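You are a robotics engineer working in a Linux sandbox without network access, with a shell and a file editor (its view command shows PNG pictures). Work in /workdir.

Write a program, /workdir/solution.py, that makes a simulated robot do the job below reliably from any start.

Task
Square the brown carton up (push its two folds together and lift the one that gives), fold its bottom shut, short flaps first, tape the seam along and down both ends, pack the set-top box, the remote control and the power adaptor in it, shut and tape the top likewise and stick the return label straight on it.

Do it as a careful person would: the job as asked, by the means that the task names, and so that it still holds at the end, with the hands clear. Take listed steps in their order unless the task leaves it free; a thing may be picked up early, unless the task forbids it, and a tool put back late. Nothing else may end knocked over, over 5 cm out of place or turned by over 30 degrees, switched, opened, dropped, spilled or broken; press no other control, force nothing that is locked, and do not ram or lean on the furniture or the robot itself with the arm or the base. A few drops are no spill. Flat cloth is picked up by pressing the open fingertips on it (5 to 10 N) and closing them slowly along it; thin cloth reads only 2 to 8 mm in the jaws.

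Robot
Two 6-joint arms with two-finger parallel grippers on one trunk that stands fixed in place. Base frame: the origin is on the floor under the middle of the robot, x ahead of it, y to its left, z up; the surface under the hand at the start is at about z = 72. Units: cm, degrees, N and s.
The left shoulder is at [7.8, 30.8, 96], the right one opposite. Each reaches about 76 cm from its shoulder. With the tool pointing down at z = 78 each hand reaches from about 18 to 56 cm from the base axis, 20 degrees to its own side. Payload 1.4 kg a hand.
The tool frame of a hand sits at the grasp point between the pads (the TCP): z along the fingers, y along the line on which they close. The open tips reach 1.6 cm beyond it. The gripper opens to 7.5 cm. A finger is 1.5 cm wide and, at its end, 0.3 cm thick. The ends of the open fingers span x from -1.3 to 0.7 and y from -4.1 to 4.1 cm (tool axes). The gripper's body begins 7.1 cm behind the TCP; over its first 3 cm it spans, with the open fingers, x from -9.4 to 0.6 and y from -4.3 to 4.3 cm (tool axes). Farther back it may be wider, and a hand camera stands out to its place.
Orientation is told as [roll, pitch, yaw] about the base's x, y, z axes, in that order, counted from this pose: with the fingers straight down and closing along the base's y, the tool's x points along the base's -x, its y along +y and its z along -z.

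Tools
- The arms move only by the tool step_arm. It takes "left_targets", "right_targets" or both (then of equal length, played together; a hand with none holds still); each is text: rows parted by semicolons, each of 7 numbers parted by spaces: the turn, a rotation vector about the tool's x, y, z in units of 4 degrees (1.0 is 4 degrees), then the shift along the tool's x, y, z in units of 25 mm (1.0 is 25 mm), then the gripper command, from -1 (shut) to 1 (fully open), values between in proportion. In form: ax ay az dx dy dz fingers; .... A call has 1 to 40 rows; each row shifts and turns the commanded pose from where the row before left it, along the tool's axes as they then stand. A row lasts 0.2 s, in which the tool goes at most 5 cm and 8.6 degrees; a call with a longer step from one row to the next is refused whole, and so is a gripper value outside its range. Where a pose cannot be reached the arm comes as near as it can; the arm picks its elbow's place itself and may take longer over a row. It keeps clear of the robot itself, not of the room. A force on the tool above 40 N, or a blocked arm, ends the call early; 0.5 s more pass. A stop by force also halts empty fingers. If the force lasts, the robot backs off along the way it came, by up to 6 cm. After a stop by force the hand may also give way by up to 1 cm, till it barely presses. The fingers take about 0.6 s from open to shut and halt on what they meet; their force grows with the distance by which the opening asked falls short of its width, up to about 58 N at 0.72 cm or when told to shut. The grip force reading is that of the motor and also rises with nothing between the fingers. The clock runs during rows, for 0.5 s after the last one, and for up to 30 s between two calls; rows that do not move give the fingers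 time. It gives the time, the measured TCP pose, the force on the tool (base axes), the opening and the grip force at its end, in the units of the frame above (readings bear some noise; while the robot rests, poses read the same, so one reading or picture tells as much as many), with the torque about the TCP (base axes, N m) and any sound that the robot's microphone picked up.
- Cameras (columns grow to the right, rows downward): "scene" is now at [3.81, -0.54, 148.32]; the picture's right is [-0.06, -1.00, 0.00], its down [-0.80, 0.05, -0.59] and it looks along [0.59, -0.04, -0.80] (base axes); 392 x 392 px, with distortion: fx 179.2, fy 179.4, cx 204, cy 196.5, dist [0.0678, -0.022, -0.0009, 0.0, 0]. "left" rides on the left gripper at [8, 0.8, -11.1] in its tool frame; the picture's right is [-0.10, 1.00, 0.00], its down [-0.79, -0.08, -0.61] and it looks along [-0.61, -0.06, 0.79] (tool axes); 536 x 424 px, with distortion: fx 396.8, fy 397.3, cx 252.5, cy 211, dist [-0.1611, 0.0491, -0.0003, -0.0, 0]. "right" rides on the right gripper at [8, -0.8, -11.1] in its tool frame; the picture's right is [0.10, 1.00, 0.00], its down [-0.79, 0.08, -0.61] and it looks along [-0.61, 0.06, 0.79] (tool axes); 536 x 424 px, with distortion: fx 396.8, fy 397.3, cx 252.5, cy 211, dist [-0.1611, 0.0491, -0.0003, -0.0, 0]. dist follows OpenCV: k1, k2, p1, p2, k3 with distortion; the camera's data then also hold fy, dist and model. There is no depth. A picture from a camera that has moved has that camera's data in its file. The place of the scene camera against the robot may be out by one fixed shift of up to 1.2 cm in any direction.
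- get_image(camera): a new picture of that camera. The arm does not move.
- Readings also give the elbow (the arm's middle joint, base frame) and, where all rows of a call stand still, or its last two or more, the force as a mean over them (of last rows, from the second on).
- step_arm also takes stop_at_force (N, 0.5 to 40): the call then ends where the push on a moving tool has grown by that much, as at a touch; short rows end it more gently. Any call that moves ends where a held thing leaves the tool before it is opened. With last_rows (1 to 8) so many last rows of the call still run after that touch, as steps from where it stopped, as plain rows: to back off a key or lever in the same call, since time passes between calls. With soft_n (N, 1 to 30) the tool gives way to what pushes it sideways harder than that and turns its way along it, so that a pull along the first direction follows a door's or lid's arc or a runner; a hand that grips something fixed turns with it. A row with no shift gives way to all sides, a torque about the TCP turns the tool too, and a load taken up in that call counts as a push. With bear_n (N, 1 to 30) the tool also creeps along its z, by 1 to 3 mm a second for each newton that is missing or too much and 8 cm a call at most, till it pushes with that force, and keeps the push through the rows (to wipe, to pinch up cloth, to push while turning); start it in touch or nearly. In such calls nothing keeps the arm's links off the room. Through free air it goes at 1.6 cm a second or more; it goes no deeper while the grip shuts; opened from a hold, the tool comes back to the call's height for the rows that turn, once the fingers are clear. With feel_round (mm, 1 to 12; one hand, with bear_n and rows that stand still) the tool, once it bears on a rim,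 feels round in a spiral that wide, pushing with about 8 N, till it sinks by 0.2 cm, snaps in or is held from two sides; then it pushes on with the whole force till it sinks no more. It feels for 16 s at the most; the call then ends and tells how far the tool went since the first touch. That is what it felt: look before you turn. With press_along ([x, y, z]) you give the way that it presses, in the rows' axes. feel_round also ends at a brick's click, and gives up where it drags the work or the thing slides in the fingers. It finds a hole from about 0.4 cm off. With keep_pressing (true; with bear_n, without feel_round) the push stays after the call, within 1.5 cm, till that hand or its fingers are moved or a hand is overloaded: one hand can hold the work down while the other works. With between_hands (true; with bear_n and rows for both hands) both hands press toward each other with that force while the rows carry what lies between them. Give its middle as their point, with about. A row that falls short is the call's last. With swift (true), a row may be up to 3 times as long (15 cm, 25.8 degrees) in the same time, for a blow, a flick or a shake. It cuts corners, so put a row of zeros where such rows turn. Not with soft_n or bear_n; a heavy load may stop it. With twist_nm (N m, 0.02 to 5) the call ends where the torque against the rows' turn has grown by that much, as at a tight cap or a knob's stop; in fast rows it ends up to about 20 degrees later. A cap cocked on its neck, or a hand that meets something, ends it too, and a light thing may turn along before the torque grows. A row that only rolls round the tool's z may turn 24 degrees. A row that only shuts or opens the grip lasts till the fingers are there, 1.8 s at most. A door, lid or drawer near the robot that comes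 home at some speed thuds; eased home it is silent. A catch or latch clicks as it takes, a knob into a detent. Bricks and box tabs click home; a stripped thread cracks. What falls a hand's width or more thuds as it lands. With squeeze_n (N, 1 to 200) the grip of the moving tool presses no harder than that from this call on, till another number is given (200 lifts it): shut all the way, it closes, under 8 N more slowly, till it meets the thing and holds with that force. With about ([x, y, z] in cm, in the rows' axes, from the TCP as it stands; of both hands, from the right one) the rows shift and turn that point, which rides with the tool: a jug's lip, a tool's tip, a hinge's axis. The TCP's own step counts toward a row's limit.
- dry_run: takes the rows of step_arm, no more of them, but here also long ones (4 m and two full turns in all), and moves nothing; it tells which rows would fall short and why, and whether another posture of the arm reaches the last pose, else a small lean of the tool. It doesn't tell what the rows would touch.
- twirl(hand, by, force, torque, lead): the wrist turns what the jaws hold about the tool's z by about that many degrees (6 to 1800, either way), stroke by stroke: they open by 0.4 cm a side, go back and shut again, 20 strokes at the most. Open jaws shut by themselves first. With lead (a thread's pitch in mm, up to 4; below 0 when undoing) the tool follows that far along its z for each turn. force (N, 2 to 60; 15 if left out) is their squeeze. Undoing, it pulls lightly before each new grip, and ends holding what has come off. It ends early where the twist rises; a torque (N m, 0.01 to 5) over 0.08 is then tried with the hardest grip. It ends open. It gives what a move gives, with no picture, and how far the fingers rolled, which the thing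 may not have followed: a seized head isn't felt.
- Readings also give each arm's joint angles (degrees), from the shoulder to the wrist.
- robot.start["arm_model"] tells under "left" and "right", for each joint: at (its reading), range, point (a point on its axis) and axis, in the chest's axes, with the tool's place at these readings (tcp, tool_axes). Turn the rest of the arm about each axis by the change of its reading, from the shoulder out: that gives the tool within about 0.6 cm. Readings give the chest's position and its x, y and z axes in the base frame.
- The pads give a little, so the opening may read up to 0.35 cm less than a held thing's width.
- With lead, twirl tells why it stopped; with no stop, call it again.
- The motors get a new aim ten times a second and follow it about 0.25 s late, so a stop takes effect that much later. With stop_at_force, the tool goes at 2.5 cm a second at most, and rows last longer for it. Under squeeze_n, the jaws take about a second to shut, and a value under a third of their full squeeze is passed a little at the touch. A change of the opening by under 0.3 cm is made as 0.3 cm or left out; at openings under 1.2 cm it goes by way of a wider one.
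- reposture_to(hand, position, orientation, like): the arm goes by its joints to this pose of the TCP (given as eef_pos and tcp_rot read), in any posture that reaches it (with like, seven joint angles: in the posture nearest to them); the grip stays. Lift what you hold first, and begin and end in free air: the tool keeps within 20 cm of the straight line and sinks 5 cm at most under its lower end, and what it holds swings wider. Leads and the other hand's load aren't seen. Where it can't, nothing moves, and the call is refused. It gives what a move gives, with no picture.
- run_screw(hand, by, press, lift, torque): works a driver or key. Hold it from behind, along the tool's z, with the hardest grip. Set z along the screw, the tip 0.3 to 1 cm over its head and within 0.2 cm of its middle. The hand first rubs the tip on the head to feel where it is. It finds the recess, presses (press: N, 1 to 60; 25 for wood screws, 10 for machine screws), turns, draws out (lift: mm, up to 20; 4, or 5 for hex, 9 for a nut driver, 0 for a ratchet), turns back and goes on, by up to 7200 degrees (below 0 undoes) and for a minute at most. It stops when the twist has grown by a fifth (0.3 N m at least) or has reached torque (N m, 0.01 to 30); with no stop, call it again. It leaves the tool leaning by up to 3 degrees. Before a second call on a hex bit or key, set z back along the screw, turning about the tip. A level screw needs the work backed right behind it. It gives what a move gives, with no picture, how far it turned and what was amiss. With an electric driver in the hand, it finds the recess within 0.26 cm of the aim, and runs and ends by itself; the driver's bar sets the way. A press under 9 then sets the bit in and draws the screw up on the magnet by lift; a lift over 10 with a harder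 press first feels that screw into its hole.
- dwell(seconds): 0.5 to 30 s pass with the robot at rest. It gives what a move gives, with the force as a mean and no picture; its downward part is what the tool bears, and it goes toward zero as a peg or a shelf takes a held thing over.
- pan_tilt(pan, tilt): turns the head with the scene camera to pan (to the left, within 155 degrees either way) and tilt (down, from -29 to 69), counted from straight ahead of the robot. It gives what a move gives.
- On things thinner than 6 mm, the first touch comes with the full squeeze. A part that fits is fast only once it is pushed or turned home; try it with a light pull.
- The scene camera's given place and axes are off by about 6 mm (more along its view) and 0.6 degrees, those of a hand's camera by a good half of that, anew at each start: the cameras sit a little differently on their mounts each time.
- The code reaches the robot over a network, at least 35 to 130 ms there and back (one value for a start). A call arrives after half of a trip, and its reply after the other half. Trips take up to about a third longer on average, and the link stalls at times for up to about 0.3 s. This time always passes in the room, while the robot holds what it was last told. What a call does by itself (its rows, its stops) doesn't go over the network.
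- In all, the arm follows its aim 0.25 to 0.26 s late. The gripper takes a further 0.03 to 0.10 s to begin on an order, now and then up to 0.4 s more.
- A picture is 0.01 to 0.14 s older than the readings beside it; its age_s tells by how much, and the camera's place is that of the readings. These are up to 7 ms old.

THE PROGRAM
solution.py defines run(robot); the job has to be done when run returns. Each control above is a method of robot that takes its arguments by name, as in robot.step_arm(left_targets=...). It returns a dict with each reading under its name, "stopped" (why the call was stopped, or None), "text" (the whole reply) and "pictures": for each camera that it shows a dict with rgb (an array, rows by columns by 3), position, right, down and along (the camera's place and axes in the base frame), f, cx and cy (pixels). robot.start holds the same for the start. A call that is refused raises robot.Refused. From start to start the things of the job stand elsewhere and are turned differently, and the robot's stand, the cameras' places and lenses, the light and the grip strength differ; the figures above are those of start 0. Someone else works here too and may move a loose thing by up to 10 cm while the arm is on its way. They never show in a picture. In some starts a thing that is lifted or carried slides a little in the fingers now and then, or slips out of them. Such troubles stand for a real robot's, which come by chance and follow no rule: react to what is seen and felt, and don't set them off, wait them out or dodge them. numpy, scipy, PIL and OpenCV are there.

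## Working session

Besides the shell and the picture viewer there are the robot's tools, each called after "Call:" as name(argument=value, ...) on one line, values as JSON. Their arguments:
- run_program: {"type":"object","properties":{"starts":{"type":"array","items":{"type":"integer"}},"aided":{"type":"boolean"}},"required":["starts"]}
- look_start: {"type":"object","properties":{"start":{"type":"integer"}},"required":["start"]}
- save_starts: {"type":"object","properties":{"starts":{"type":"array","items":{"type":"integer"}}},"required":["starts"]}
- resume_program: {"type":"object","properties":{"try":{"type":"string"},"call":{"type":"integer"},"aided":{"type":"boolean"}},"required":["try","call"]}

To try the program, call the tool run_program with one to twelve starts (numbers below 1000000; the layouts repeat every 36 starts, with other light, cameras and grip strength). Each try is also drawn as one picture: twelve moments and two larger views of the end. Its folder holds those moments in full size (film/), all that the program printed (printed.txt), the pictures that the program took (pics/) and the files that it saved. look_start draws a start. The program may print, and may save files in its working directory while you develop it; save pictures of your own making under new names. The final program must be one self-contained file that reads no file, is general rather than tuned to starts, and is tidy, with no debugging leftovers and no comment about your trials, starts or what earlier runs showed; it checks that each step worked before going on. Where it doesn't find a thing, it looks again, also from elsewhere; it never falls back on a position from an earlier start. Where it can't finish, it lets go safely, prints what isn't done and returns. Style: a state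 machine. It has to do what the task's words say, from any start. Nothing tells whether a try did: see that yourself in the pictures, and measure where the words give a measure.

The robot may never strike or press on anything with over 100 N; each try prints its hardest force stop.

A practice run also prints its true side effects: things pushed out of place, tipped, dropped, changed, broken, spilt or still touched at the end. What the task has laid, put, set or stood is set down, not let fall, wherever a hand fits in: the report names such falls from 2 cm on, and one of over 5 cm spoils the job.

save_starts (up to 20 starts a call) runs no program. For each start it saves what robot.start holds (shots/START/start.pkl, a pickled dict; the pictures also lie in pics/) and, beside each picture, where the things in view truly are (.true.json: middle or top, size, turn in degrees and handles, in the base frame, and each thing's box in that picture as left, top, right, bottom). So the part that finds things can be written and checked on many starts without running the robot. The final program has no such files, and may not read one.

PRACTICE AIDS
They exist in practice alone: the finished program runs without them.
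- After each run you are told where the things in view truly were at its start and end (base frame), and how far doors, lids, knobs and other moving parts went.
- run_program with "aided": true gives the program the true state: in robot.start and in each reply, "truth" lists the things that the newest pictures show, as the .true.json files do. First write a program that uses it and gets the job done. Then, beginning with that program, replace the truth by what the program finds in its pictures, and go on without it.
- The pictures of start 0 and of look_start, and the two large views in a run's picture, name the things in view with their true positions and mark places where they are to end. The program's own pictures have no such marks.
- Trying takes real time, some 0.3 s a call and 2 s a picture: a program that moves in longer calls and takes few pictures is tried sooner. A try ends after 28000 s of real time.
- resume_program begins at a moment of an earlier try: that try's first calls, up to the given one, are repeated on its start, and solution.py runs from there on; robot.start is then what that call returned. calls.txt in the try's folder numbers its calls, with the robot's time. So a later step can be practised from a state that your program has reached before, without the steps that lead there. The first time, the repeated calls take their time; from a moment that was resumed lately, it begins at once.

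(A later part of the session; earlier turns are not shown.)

```bash
cd /workdir; cat parts; wc -l src/*.py; ls ex | head; cat mk.sh; cat src/moves.py
```

```text
core body arms cam things eyes bench ways plans moves job
   170 src/arms.py
   137 src/bench.py
   132 src/body.py
   205 src/cam.py
   238 src/core.py
   139 src/dev.py
   124 src/eyes.py
   378 src/job.py
   311 src/moves.py
   233 src/plans.py
   343 src/things.py
   181 src/ways.py
  2591 total
c1.py
d1.py
e1.py
e2.py
e3.py
e4.py
e5.py
e6.py
e7.py
e8.py
#!/bin/bash
# mk.sh 'python lines' [runs/DIR:call ...]
(for f in $(cat parts) dev; do cat src/$f.py; done; [ -f ex/cur.py ] && cat ex/cur.py; echo "$1") > solution.py; shift
for m in "$@"; do d=$(ls -d runs/${m%%:*}); n=${m##*:}; t=$(grep "^$n " $d/calls.txt | cut -d" " -f2); echo "RESUME.append(($t, $n, '$(base64 -w0 $d/mark_$n.pkl)'))" >> solution.py; done
python -c "import ast;ast.parse(open('solution.py').read())"


# ---------------------------------------------------------------- handling things

class Roller:
    """Leads the roller of the gun in the right hand round the carton, and learns on the way where the faces lie."""

    def __init__(self, arms, carton):
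        self.arms, self.carton, self.shift = arms, carton, np.zeros(3)

    def aim(self, row):
        return roller_aim(self.carton, *row).but(self.shift)

    def roll(self, *rows):
        """Tape is laid only along a straight line, so the roller is steered after each short step; tells what was heard."""
        arms, carton = self.arms, self.carton
        arms.heard = ""
        for row in rows:
            start, goal = arms.aim["right"].but(-self.shift), roller_aim(carton, *row)
            count = math.ceil(max(norm(goal.point - start.point) / 2.1, norm(rotvec(start.R.T @ goal.R)) / 7.5, 0.1))
            for k in range(1, count + 1):
                arrived = arms.move({"right": start.towards(goal, k / count).but(self.shift)}, speed=0.7)
                point = arms.now("right").point
                if not arrived or norm(self.shift) > 5 or abs((arms.aim["right"].point - point) @ carton.along) > 3.8:
                    raise Trouble("the gun has met something")
                self.shift = self.shift - np.clip((point - carton.at) @ carton.away, -0.6, 0.6) * carton.away
        if abs(arms.opening("right") - Gun.width) > 0.8:
            raise Trouble("the tape gun has slipped")
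        return arms.heard

    def bear(self, *rows):
        """Ends with the roller pressed on a face, which from then on counts as lying where it was met."""
        heard = self.roll(*rows, rows[-1])
        self.shift = self.shift - np.clip(self.arms.lag("right"), -2.2, 2.2) * unit(self.arms.aim["right"].push)
        return heard

    def start(self):
        """Sticks the tape's end to the far wall and lays it up to the middle of the seam."""
        if "rip" not in self.bear(*TAPE_START[1:]) + self.bear(*TAPE_UP):
            raise Trouble("the tape has not stuck to the end wall")
        self.roll(*TAPE_ON)

    def finish(self):
        """Lays the tape on and down the near wall, and cuts it by rocking the gun onto its blade."""
        self.bear(*TAPE_DOWN[1:])
        up = TAPE_DOWN[-1][1]
        for _ in range(6):
            rest = self.arms.now("right").point[2] - self.shift[2] - self.carton.height - TAIL
            if rest < 0.3:
                break
            up -= min(0.7 * rest + 0.1, 1.2)
            self.roll((12.4, up, 49, -4.5, 1))
        if not any("snap" in self.roll((12.4, up, lean, -4, 1)) for lean in (42, 36, 29, 21)):
            print("the blade was not heard to cut")
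        self.arms.move({"right": [self.aim(row) for row in TAPE_OFF[:2]]}, speed=0.7)

    def tear_off(self):
        """Draws the gun aside till the tape parts."""
        carton, now = self.carton, self.arms.now("right")
        clear = now.slack(np.sign((now.point - carton.at) @ carton.along) * 2 * carton.along + 2 * Z, 0)
        self.arms.move({"right": [clear, clear.but(4 * Z - 12 * carton.away)]}, speed=1.5)


class Handler(Planner):
    """The moves that the steps are made of."""

    def go(self, ways, **options):
        if not self.arms.move(ways, **options):
            raise Trouble("an arm was stopped")

    def through(self, stops, **options):
        """Moves through a list of stops, each with an aim for the same hands."""
        self.go({hand: [stop[hand] for stop in stops] for hand in stops[0]}, **options)

    def bear_down(self, hand, aim):
        """Builds a fingertip's push up by steps, and steers against what would make it slide off."""
        shift = np.zeros(3)
        for share in (0.2, 0.45, 0.7, 1, 1):
            self.go({hand: aim.but(shift, push=share * aim.push)}, speed=1)
            error = self.arms.now(hand).tip - aim.tip
            if error[2] < -2.5:
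                raise Trouble("a finger has slid off the carton")
            shift = shift - 1.2 * level(error)

    def holding(self, hand):
        return hand in self.held and abs(self.arms.opening(hand) - self.held[hand][0].width) < 0.8

    def pick(self, thing, grasp):
        arms, hand, gap = self.arms, grasp.hand, min(WIDEST, thing.width + 3)
        self.rest(OTHER[hand])
        self.come_to(thing, {hand: grasp.hover(thing, gap)})
        self.go({hand: grasp.aim(thing, gap).but(3.5 * Z)}, speed=2)
        self.look_closely(thing, hand)
        self.go({hand: grasp.aim(thing, gap).but(3.2 * Z)})
        self.go({hand: grasp.aim(thing, gap)}, speed=1)
        arms.settle(hand, tries=1)
        arms.grip(hand, 0)
        self.held[hand] = (thing, grasp)
        if not self.holding(hand):
            raise Trouble(f"the {thing.name} was missed")
        arms.load[hand] = grasp.load(thing)
        self.go({hand: grasp.hover(thing, 0)}, speed=1.5)
        self.check_hold(hand)

    def check_hold(self, hand):
        if not self.holding(hand):
            raise Trouble(f"the {self.held[hand][0].name} has slipped out")

    def release(self, hand, place, gap):
        """Opens the hand on a thing that has come to stand at a place."""
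        thing, _ = self.held.pop(hand)
        vars(thing).update(vars(place))
        self.arms.load[hand] = Load()
        self.arms.grip(hand, gap)

    def put(self, hand, place):
        arms, (thing, grasp) = self.arms, self.held[hand]
        arms.travel({hand: grasp.hover(place, 0)}, self.obstacles())
        self.check_hold(hand)
        self.go({hand: grasp.aim(place, 0).but(2 * Z)}, speed=2)
        arms.settle(hand)
        self.go({hand: grasp.aim(place, 0).but(-0.3 * Z)}, speed=0.6)
        self.release(hand, place, min(WIDEST, thing.width + 3))
        self.go({hand: grasp.hover(place, None)}, speed=2)

    def direct_grasp(self, thing, wanted):
        grasp, spare = best_of(wanted, lambda grasp: [self.grasp_room(grasp, thing, thing)], 1.0)
        return grasp if spare > 0.15 else None

    def move_over(self, thing, grasp, place):
        self.pick(thing, grasp)
        self.put(grasp.hand, place)
        self.rest()
        self.locate(thing, self.views())

    def relay(self, thing, wanted, ideal):
        """Sets a thing where one of the wanted grasps can take it; else draws it nearer, or moves an item from beside it."""
        plan, hands = self.plan_relay(thing, wanted, ideal), {grasp.hand for grasp in wanted}
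        if plan is None and not any(grasp.hand in hands for grasp in self.pinches(thing)):
            plan = self.plan_relay(thing, [Grasp(hand, *hold) for hold in thing.holds() for hand in hands], ideal)
        if plan is not None:
            self.move_over(thing, *plan)
        elif not (isinstance(thing, Item) and not self.pinches(thing) and self.draw_near(thing, 0.3)):
            ground = Item(thing.at + 5 * unit(level(ideal - thing.at))).but(size=vec(20, 20, 3))
            others = sorted((item for item in self.items if item.floor == TABLE and item is not thing), key=lambda item: norm(item.at - ground.at))
            if not any(clearance(item.balls(), ground.blocks()) < 2 and self.move_clear(item, ground) for item in others):
                if not (isinstance(thing, Item) and self.draw_near(thing, -0.3)):
                    raise Trouble(f"the {thing.name} is out of reach")

    def take(self, thing, wanted, ideal):
        """Takes a thing with one of the wanted grasps, after moving it to where that can be done; tells the hand."""
        for _ in range(6):
            grasp = self.direct_grasp(thing, wanted)
            if grasp is not None:
                self.pick(thing, grasp)
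                return grasp.hand
            self.relay(thing, wanted, ideal)
        raise Trouble(f"the {thing.name} cannot be taken")

    def drag(self, thing, goal, points, push):
        """Slides a thing over the table under the fingertips."""
        frames, spare = self.plan_drag(thing, goal, points)
        if spare < -0.3:
            raise Trouble(f"the {thing.name} is out of reach")

        def stop(share, up=0.0, push=0.0):
            return {hand: dragging_aim(thing.towards(goal, share), points[hand], frames[hand], up, push) for hand in points}

        self.come_to(thing, stop(0, 5))
        self.through([stop(0, 1), stop(0, 0, push)], speed=1, hold=1)
        self.through([stop(share, 0, push) for share in np.linspace(0.2, 1, 5)], speed=1, hold=2)
        self.through([stop(1), stop(1, 5)], speed=1.5)
        vars(thing).update(at=goal.at, yaw=goal.yaw)

    def draw_near(self, item, least):
        """Drags an item to the nearest place where a hand can pinch it; tells whether there was the room to."""
        plan, spare = self.plan_draw(item)
        if spare <= least:
            return False
        place, hand = plan
        self.rest(OTHER[hand])
        self.drag(item, place, {hand: 0.5 * item.R.T @ unit(item.at - place.at)}, 4)
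        self.rest()
        self.locate(item, self.views())
        return True

    def lead(self, goal):
        """Holds the carton between the fingertips by two walls and leads it to a goal."""
        arms, carton = self.arms, self.carton
        (way, frames), spare = self.plan_clamp(carton, goal)
        if spare < -0.8:
            raise Trouble("the carton is out of reach")

        def stop(stage, off=0.0, push=0.0, up=0.0):
            return {hand: clamp_aim(hand, frames[hand], stage, off, push).but(up * Z) for hand in SIDE}

        def check_span():
            if abs(norm(arms.now("left").tip - arms.now("right").tip) - way[0].span) > 1.8:
                self.go({hand: arms.now(hand).slack(3 * SIDE[hand] * heading(way[0].yaw), 0) for hand in SIDE}, speed=1.5)
                raise Trouble("the carton is not between the fingers")

        self.come_to(carton, stop(way[0], 3.2, up=2))
        push = 7 if carton.taped or goal.tumbles > carton.tumbles else 4
        self.go(stop(way[0], 2), speed=2)
        arms.settle(*SIDE)
        self.through([stop(way[0]), stop(way[0], push=push)], speed=0.7, hold=2)
        for part in (way[1:4], way[4:]):
            check_span()
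            self.through([stop(stage, push=push) for stage in part], speed=1.5, spin=4, hold=2 * (part[-1] is way[-1]))
        self.through([stop(way[-1]), stop(way[-1], 2.5), stop(way[-1], 3.2, up=2)], speed=1.5)
        vars(carton).update(at=goal.at, yaw=goal.yaw)
        self.rest()

    def move_clear(self, item, *places):
        """Sets an item clear of the carton's work place and of some other places; tells whether that could be done."""
        self.reserved = [block for place in (self.work_place(), *places) for block in place.surroundings()]
        plans = (self.plan_relay(item, [Grasp(hand, *hold) for hold in item.holds(12) for hand in hands], item.at) for hands in (["right"], SIDE))
        plan = next(filter(None, plans), None)
        self.reserved = []
        if plan is not None:
            self.move_over(item, *plan)
        return plan is not None

    def clear_area(self, place):
        """Moves an item that is in the way of a place for a thing; tells whether there was one that could be moved."""
        return any(item.floor == TABLE and clearance(item.balls(), place.surroundings()) < 0 and self.move_clear(item, place) for item in self.items)

    def bring_out(self, place):
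        """Moves an item that the upright carton would shut in, if need be onto another place for the carton."""
        return any(self.move_clear(item, place) or self.move_clear(item) or (not self.pinches(item) and self.draw_near(item, 0))
                   for item in filter(self.shut_in, self.items))

    def make_ready(self, yaws, spare):
        """Slides the carton to a place where the next step has room, unless it stands at one."""
        for enough in (0.4, 0.2, 0.1, 0.0):
            now = spare(self.carton)
            if now >= enough:
                return
            goal, then = self.plan_station(self.carton, yaws, spare)
            if then < 0 and self.plan_stages(self.carton, self.carton, False)[1] < 0.2 and self.carton.yaw > 122:
                goal, then = self.plan_station(self.carton, (126, 132), lambda place: self.plan_stages(place, place, False)[1])
            if then >= 0.45 or not self.clear_area(self.carton.but(at=STATION - 3 * Y, yaw=yaws[0])):
                if then < now + 0.2:
                    return
                self.lead(goal)
                self.look_round()

    def fold(self, flaps, way, inset):
        """Bends two flaps in from outside and holds them till the creases have set; tells how far both went.

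        Their pushes balance. A long flap that is bent already gives no hold, so it is shut at once and pressed down."""
        arms, carton = self.arms, self.carton
        frames, spare = self.plan_folding(carton, flaps)
        if spare < -1:
            raise Trouble("the flaps are out of reach")

        def stop(angle, off=0.0, push=0.0, up=0.0):
            aims = {hand: flap_aim(carton, k, frames[hand], min(90, carton.flaps[k] + 8 * angle) if hand in holders else angle,
                                   off, push and push + extra[hand], inset).but(up * Z) for hand, k in flaps.items()}
            for hand in holders * (push > 0):
                aims[hand].push = -15 * Z - 0.3 * level(aims[OTHER[hand]].push)
            return aims

        holders = [hand for hand, k in flaps.items() if k >= 2 and carton.flaps[k]]
        extra, passed = dict.fromkeys(SIDE, 0.0), [0]
        self.come_to(carton, stop(0, 2.5, up=3))
        self.go(stop(0, 1.8), speed=2)
        arms.settle(*SIDE)
        self.go(stop(0), speed=1)
        for angle, push in way:
            if not arms.move(stop(angle, push=push), speed=1) or any(arms.lag(hand) > 1.8 and extra[hand] > 4 for hand in SIDE):
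                break
            if angle < 60 and any(arms.lag(hand) < -3 and not carton.flaps[k] for hand, k in flaps.items()):
                self.through([stop(angle), stop(angle, up=5)], speed=1.5)
                raise Trouble("a finger has slid over the edge of its flap")
            passed.append(angle)
            extra = {hand: float(np.clip(extra[hand] + 2.5 * arms.lag(hand), 3.0 * bool(holders), 5)) for hand in SIDE}
        else:
            arms.dwell(20)
            if max(map(arms.lag, SIDE)) > 1.5:
                passed.pop()
        back = [stop(angle - 4) for angle in passed[::-1] if angle >= 75] or [stop(passed[-1], 0.5)]
        self.through(back + [stop(min(75, passed[-1]), up=4), stop(0, 2.5, up=3)], speed=1.5)
        carton.flaps, carton.skew = carton.flaps.copy(), 0.0
        carton.flaps[list(flaps.values())] = np.clip(0.68 * (passed[-1] - 13), carton.flaps[list(flaps.values())], 88)
        self.rest()
        return passed[-1]

    def find_fallen(self, thing):
        """Finds a thing that has slipped out of a hand; an item that was over the open carton lies in it."""
        carton = self.carton
        if isinstance(thing, Item) and isinstance(carton, Carton) and carton.tumbles == 3 and carton.covers(thing.at):
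            thing.floor = TABLE + 0.7
        else:
            self.locate(thing, self.views())

    def let_go(self):
        """Backs both hands off, sets down what they hold and brings them to rest."""
        arms, fallen = self.arms, []
        for hand in SIDE:
            aim = arms.aim[hand] = arms.now(hand).but(gap=arms.gap[hand])
            if hand in self.held and not self.holding(hand):
                fallen.append(self.held[hand][0])
                self.release(hand, fallen[-1].but(at=level(aim.tip)), min(5.0, fallen[-1].width + 3))
            ways = [arms.aim[hand].but(7 * unit(Z - share * aim.R[:, 2])) for share in (1, 0, 5)] + [arms.aim[hand].but(up * Z) for up in (3, 0)]
            arms.move({hand: best_of(ways, lambda way: [room(hand, way, self.obstacles())], 1.0)[0]}, speed=1.5)
        for hand in list(self.held):
            self.put(hand, self.held[hand][0])
        self.rest()
        for thing in fallen:
            self.find_fallen(thing)
```

```bash
cd /workdir; cat src/job.py
```

```text
# ---------------------------------------------------------------- the job

class Job(Handler):
    """Each state does one step, checks it and returns the next state."""

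    WORK_YAWS, TAPE_YAWS, LABEL_YAWS = (95, 85, 105), (136, 130, 142, 124), (130, 115, 145, 100)
    FOLD_HEIGHTS = (0.96, 0.9, 0.78, 1.02, 0.85, 0.68)
    MOST_VISITS = {"make_room": 16, "square": 12, "tumble": 12, "pack": 14}

    def __init__(self, robot):
        super().__init__(robot)
        self.visits, self.mishaps = collections.Counter(), 0

    def survey(self):
        self.rest()
        self.arms.reply = self.arms.robot.pan_tilt(pan=-18, tilt=58)
        views = self.views()
        self.table = Table(views[0])
        for thing in self.things():
            self.locate(thing, views)
        flat = self.eyes.calibrate(self.carton, self.obstacles() + [Block.between((0, -200, 0), (200, 200, TABLE + 8))])
        if flat is None:
            raise Trouble("the cameras do not agree")
        self.carton, views = flat, self.views()
        self.table = Table(views[0])
        for thing in self.things()[1:]:
            self.locate(thing, views)
        self.taping = [Grasp("right", *next(self.gun.holds()))]
        self.parking = vec(self.table.front + 22, self.table.right, 0)
        return self.stow_gun

    def shift_gun(self, wanted, ideal):
        self.rest()
        self.look_round()
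        plan = self.plan_relay(self.gun, wanted, ideal)
        while plan is None and self.clear_area(self.gun):
            plan = self.plan_relay(self.gun, wanted, ideal)
        if plan is None:
            raise Trouble("the tape gun is out of reach")
        self.pick(self.gun, plan[0])
        self.gun_home = self.gun_home or self.gun.but()
        self.put("right", plan[1])

    def stow_gun(self):
        """Lays the gun far back at the table's right end, out of the way of the flat carton."""
        self.shift_gun([Grasp("right", *hold) for hold in self.gun.holds()], vec(80, self.table.right - 10, 0))
        return self.make_room

    def fetch_gun(self):
        """Lays the gun ready, turned so that it can be taken for taping."""
        self.shift_gun(self.taping, self.parking)
        self.rest()
        return self.fold_short

    def make_room(self):
        """Drags the flat carton to where both hands get at its folds."""
        self.rest()
        self.look_round()
        flat = self.carton
        ideal = flat.but(at=vec(max(43, self.table.front + 12), min(-20, self.table.left - 46), 0), yaw=-90)
        if self.bring_out(ideal):
            return self.make_room

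        def cost(place):
            return 0.5 * abs(place.at[0] - 43) + 0.3 * abs(place.at[1] + 21) + 0.3 * abs(place.yaw + 90)

        def spares(place):
            yield 2.5 + min(self.space(flat, flat.towards(place, k / 6)) for k in range(1, 6))
            yield self.plan_squaring(place)[1]

        goal, spare = best_of(self.places(flat, np.arange(37, 56, 3), np.arange(-42, -12, 2), (-90, -82, -98), cost, 1), spares, 1.9)
        if self.plan_squaring(flat)[1] > np.clip(spare - 1, 0.2, 0.6) and (goal is None or cost(flat) < cost(goal) + 4):
            return self.square
        if spare < 0.9 and self.clear_area(ideal):
            return self.make_room
        if goal is None:
            raise Trouble("there is no room to square the carton up")
        goal = flat.towards(goal, min(1, 50 / abs(goal.yaw - flat.yaw + 1e-6)))
        pairs = [{"left": -point, "right": point} for point in (11 * X, vec(9, -8, 0), vec(9, 8, 0), -9 * Y, 9 * Y)]
        pairs = pairs[self.mishaps % 5:] + pairs[:self.mishaps % 5]
        self.drag(flat, goal, best_of(pairs, lambda points: [self.plan_drag(flat, goal, points)[1]], 1.0)[0], 6)
        return self.make_room

    def square(self):
        """Pushes the folds together, lifts the one that gives and bends the walls past square, as they spring back.

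        The carton opens only under a push right at its creases, so each try takes the fold at another height."""
        arms, flat = self.arms, self.carton
        self.look_round()
        pitch, spare = self.plan_squaring(flat)
        if spare < 0:
            return self.make_room
        raised = dict.fromkeys(SIDE, 0.0)

        def stop(angle, push=0.0, down=0.0, off=0.0, up=0.0):
            return {hand: squaring_aim(hand, flat, pitch[hand], angle, push, down).but((raised[hand] + up) * Z - SIDE[hand] * off * heading(flat.yaw))
                    for hand in SIDE}

        def squeeze(*rows):
            self.through([stop(*row) for row in rows], speed=1, hold=1)
            if arms.lag("left") + arms.lag("right") < -3:
                raise Trouble("a finger has slipped off its fold")
            return norm(arms.now("left").tip - arms.now("right").tip)

        self.come_to(flat, stop(2, off=1.3, up=5))
        along = heading(flat.yaw)
        self.go(stop(2, off=1.3, up=1.3), speed=2)
        arms.settle(*SIDE)
        self.go({hand: aim.but((TABLE - 0.1 - aim.tip[2]) * Z, push=-2.5 * Z) for hand, aim in stop(2, off=1.3).items()}, speed=0.7, hold=1)
        raised = {hand: arms.now(hand).tip[2] - TABLE - 0.2 for hand in SIDE}
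        if max(map(abs, raised.values())) > 0.9:
            raise Trouble("a finger has come down on something")
        height = arms.now("right").tip[2] + self.FOLD_HEIGHTS[self.visits["square"] % len(self.FOLD_HEIGHTS)]
        flat.at = flat.at - 1.3 * along
        self.go({"right": [stop(2, off=off, up=-0.3)["right"] for off in (2.6, -0.2)]}, speed=0.7)
        for _ in range(6):
            self.go({"right": [stop(2, off=off)["right"] for off in (0.6, 0.6, -0.2)]}, speed=0.5)
            error = arms.now("right").tip[2] - height
            if abs(error) < 0.08:
                break
            raised["right"] -= 0.8 * error
        squeeze((2, 3), (2, 8))
        span = squeeze((2, 12))
        if squeeze((3, 17), (9, 17), (20, 14), (36, 12)) > span - 0.9:
            squeeze((20, 10), (2, 8), (2, 2))
            raise Trouble("the fold does not give")
        squeeze((50, 8), (70, 6), (82, 5, 3), (92, 3, 8))
        self.go({"left": [stop(2, off=off, up=up)["left"] for off, up in ((0, 0), (2, 1.5), (13.5, 6))]}, speed=2)
        self.go({"right": [stop(*row)["right"] for row in ((100, 2, 8), (110, 1, 7), (122, 0, 6), (135, 0, 6), (146, 0, 6))]}, speed=1)
        arms.dwell(15)
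        self.go({"right": [stop(angle, off=off, up=off)["right"] for angle, off in ((138, 0), (124, 0.2), (110, 0.7), (97, 1.4), (85, 2.2))]}, speed=1.5)
        squared = Carton(flat.at - 7.5 * along, flat.yaw + 180).but(known=True)
        self.carton = squared.but()
        self.rest()
        self.look_round([squared, flat])
        if isinstance(self.carton, FlatCarton):
            raise Trouble("the carton has fallen flat again")
        return self.tumble

    def tumble(self):
        """Looks how the carton lies, and tips it a quarter turn away from the robot unless the right end is up."""
        carton, before = self.carton, self.carton.but()
        top = carton.top_in(self.look_round())
        if carton.taped:
            tumbles = ("taped", "plain", "open").index(top) + 1
            self.look_round([carton.but(tumbles=tumbles, skew=0.0, flaps=np.full(4, 90.0 * (tumbles == 1)))])
        else:
            self.look_round([before.but(tumbles=int(top == "open"))])
        if carton.tumbles == (3 if carton.taped else 1):
            return self.pack if carton.taped else self.fetch_gun

        def tumble_room(place):
            return self.plan_clamp(place, place.tumbled())[1]

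        def short_room(place):
            return self.plan_folding(place, SHORT_FLAPS)[1]

        next_room = (short_room, tumble_room, self.packing_room)[carton.tumbles]
        goal, _ = self.plan_station(carton.tumbled(), self.WORK_YAWS, next_room)
        if goal is None or self.plan_clamp(carton, goal)[1] < 0.2:
            self.make_ready(self.WORK_YAWS, tumble_room)
            goal, _ = self.plan_station(carton.tumbled(), self.WORK_YAWS, next_room)
        if goal is None:
            raise Trouble("there is no room to turn the carton")
        self.lead(goal)
        return self.tumble

    def fold_short(self):
        self.look_round()
        self.make_ready(self.WORK_YAWS, lambda place: self.plan_folding(place, SHORT_FLAPS)[1])
        bent_before = self.carton.flaps[:2].any()
        reached = self.fold(SHORT_FLAPS, SHORT_FOLD, 0.4 * self.mishaps)
        return self.fold_long if reached == SHORT_FOLD[-1][0] or bent_before else self.fold_short

    def fold_long(self):
        """A long flap that will not start down is barred by a short one, which then has to be bent farther."""
        self.look_round()
        self.make_ready(self.TAPE_YAWS, lambda place: min(self.plan_taping(place)[2], self.plan_folding(place, LONG_FLAPS)[1]))
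        carton, fresh = self.carton, not self.carton.flaps[2:].any()
        self.fold(LONG_FLAPS, LONG_FOLD, 0.4 * self.mishaps)
        before = carton.but()
        down = carton.roofed_in(self.look_round())
        if down.all() and carton.way_from(before) < 4:
            return self.tape
        print("a long flap does not go down")
        carton.flaps = carton.flaps * (1, 1, *down)
        return self.fold_long if fresh and down.any() else self.fold_short

    def tape(self):
        """Runs the gun up one end wall, along the seam and down the other, while the left hand holds the flaps down."""
        arms, carton = self.arms, self.carton
        self.look_round()
        self.make_ready(self.TAPE_YAWS, lambda place: self.plan_taping(place)[2])
        self.take(self.gun, self.taping, self.parking)
        straddle, steady, spare = self.plan_taping(carton)
        if spare < -1:
            raise Trouble("there is no room for taping")
        arms.travel({"right": roller_aim(carton, -17, 3, -10)}, self.obstacles())
        self.come_to(carton, {"left": straddle_aim(carton, straddle, 7.5)})
        self.go({"left": straddle_aim(carton, straddle, 6), "right": roller_aim(carton, *TAPE_START[0])}, speed=1.5)
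        arms.settle(*SIDE)
        self.go({"left": [straddle_aim(carton, straddle, up, push) for up, push in ((3.7, 2), (2.2, 7), (0.7, 12), (0.5, 16))]}, speed=1)
        roller = Roller(arms, carton)
        try:
            roller.start()
            left = arms.aim["left"]
            self.go({"left": [left.slack(), left.slack(3 * Z + 2 * carton.along, 0)]}, speed=1)
            arms.travel({"left": steady_aim(carton, steady, 5)}, self.obstacles(carton) + [carton.body()])
            roller.roll(TAPE_DOWN[0])
            self.go({"left": steady_aim(carton, steady, 2)}, speed=1.5)
            arms.settle("left")
            self.bear_down("left", steady_aim(carton, steady, 0, 16))
            roller.finish()
        except Trouble:
            roller.tear_off()
            raise
        arms.move({"left": [steady_aim(carton, steady, 0), steady_aim(carton, steady, 5)]}, speed=1)
        arms.move({"right": [roller.aim(row) for row in TAPE_OFF[2:]]}, speed=1.5)
        return self.check_tape

    def check_tape(self):
        """Lays the gun down and looks at the seam."""
        carton = self.carton
        if "right" in self.held:
            self.put("right", self.gun)
        self.rest()
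        view = self.look_round([carton.but(flaps=np.full(4, 90.0)), carton.but()])
        if carton.flaps.min() < 90 or carton.taped_share(view) < 1:
            print("the tape does not run all along the seam")
            return self.tape
        return self.tumble if carton.tumbles == 1 else self.peel

    def packing_room(self, place):
        return min(self.packing_grasps(self.items[0], place)[1] + 0.3, self.plan_folding(place, SHORT_FLAPS)[1])

    def pack(self):
        """Lowers the next item into the carton."""
        arms, carton = self.arms, self.carton
        item = next((item for item in self.items if item.floor == TABLE), None)
        self.rest()
        if item is None:
            return self.fold_short
        self.look_round()
        self.locate(item, self.views())
        self.make_ready(self.WORK_YAWS, self.packing_room)
        hand = self.take(item, self.packing_grasps(item, carton)[0], vec(38, 2, 0))
        grasp = self.held[hand][1]
        place, lean, _ = self.plan_packing(item, grasp, carton)
        self.come_to(carton, {hand: packing_way(grasp, place, carton, lean)[0]})
        self.check_hold(hand)
        place, lean, _ = self.plan_packing(item, grasp, carton)
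        way = packing_way(grasp, place, carton, lean)
        for aim in way[:-1]:
            self.go({hand: aim}, speed=1.5)
            arms.settle(hand, tries=1)
        self.go({hand: way[-1].but(-0.3 * Z)}, speed=0.6)
        self.release(hand, place, item.width + 0.9)
        self.go({hand: packing_way(grasp, place, carton, lean, item.width + 0.9)[-2::-1]}, speed=1.5)
        return self.pack

    def peel(self):
        """Pinches the label's free end and draws it off the feeder."""
        arms, feeder = self.arms, self.feeder
        self.rest()
        self.look_round()
        self.make_ready(self.LABEL_YAWS, lambda place: min(self.plan_labelling(place)[-1], self.home_room(place)))
        self.come_to(feeder, {"left": self.eyes.lookouts("left", feeder.point(0 * X), self.obstacles(), 1, (20, 38), (28, 80))[0]})
        R, *self.laying, spare = self.plan_labelling(self.carton)
        if spare < -0.8:
            raise Trouble("the label is out of reach")
        arms.grip("left", 2.5)
        arms.travel({"left": peeling_aim(feeder, R, 5, 2.5)}, self.obstacles())
        self.check_unmoved(feeder)
        self.go({"left": peeling_aim(feeder, R, 2.5, 2.5)}, speed=1)
        arms.settle("left")
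        for back in (0, 0.6):
            self.go({"left": peeling_aim(feeder, R, back, 2.5)}, speed=0.5)
            arms.settle("left")
            arms.grip("left", 0)
            if arms.opening("left") < 0.2:
                break
            arms.grip("left", 2.5)
        else:
            raise Trouble("the fingers catch the feeder's lip")
        self.go({"left": peeling_aim(feeder, R, 9.5)}, speed=0.7)
        feeder.shows = False
        arms.load["left"] = Load(placed(Block(4.5 * unit(R[:, 2] * (1, 0, 1)), (8, 6, 3)).balls(3), TIP, R.T))
        return self.stick

    def stick(self):
        """Lays the label on the carton, sets it straight, tacks its far end down and lets go of the near one."""
        arms, (laying, across, pressing) = self.arms, self.laying
        hover = label_place(self.carton, across)
        self.come_to(self.carton, {"left": laying_aim(hover, laying, 8), "right": dab_aim(hover, pressing, 5, up=9)})
        place = label_place(self.carton, across)
        self.label, aim, arms.load["left"] = place.but(raised=1.5), place, Load()
        for _ in range(3):
            self.go({"left": laying_aim(aim, laying, 6)}, speed=1)
            arms.settle("left")
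            self.go({"left": [laying_aim(aim, laying, up) for up in (4, 3, 2, 1)]}, speed=0.5)
            if not self.spot(self.label, self.views("right"), within=6):
                self.go({"left": laying_aim(aim, laying, 8)}, speed=1)
                return self.peel
            if abs(self.label.yaw - place.yaw) < 2.5 and abs((self.label.at - place.at) @ self.carton.away) < 0.6:
                break
            self.go({"left": [laying_aim(aim, laying, up) for up in (2, 4, 6)]}, speed=0.7)
            twist = place.yaw - self.label.yaw
            aim = aim.but(at=place.at + turn(Z, twist) @ (aim.at - self.label.at), yaw=aim.yaw + twist)
        self.go({"right": dab_aim(self.label, pressing, 4, up=2)}, speed=1.5)
        arms.settle("right")
        self.go({"right": dabs(self.label, pressing, (4, 2.4, 0.6), (0,))[:-2]}, speed=1)
        self.go({"left": laying_aim(aim, laying, 1, 1.0)}, hold=3)
        self.go({"left": laying_aim(aim, laying, 1.3, 1.0, 3)}, speed=0.4)
        self.go({"left": laying_aim(aim, laying, 5, 1.0, 5), "right": dab_aim(self.label, pressing, 0.6, up=2)}, speed=1)
        self.label.raised = 0.0
        return self.press

    def press(self):
        """Presses the label on all over."""
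        pressing = self.laying[2]
        self.rest("left")
        self.come_to(self.label, {"right": dab_aim(self.label, pressing, 4, up=8)})
        self.go({"right": dab_aim(self.label, pressing, 0, up=2)}, speed=1.5)
        self.go({"right": dabs(self.label, pressing, (0, -1.4, -2.8, -4.2, 1.4, 2.8, 4.2), (0, 2, -2))}, speed=1.2)
        self.go({"right": dab_aim(self.label, pressing, 4, up=8)}, speed=2)
        self.look_closely(self.label, "right")
        if abs(wrap(self.label.yaw - self.carton.yaw, 180)) > 6:
            print("the label sits askew")
        self.label.pressed = True
        self.rest()
        return self.return_gun

    def return_gun(self):
        self.look_round()
        self.make_ready(self.LABEL_YAWS, self.home_room)
        home = self.gun_home
        wanted = [grasp for grasp in (Grasp("right", *hold) for hold in self.gun.holds()) if self.grasp_room(grasp, self.gun, home) > 0.2]
        self.put(self.take(self.gun, wanted, self.parking), home)
        self.gun_home = None
        self.rest()
        return None

    def undone(self):
        """The parts of the job that are still to do."""
        carton, squared = self.carton, isinstance(self.carton, Carton)
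        parts = {"square the carton up": squared, "shut and tape its bottom": squared and carton.taped,
                 **{f"pack the {item.name}": item.floor > TABLE for item in self.items},
                 "shut and tape its top": squared and carton.tumbles == 3 and carton.flaps.min() == 90,
                 "stick the label on": self.label is not None and self.label.pressed, "put the tape gun back": self.gun_home is None}
        return [part for part, done in parts.items() if not done]

    def step(self, state):
        """Runs a state. After trouble the hands let go, and the same state comes again."""
        troubles = (Trouble, self.arms.robot.Refused)
        try:
            following, self.mishaps = state(), 0
            return following
        except troubles as trouble:
            print(f"{state.__name__}: {trouble}")
            self.mishaps += not isinstance(trouble, Moved)
        try:
            self.let_go()
        except troubles as trouble:
            print(f"letting go: {trouble}")
        return state

    def run(self, state):
        while state is not None and self.visits[state.__name__] < self.MOST_VISITS.get(state.__name__, 6):
            self.visits[state.__name__] += 1
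            state = self.step(state)
        print("Not done: " + ", ".join(self.undone()) if self.undone() else "The carton is packed, taped and labelled.")


def run(robot):
    job = Job(robot)
    job.run(job.survey)
```

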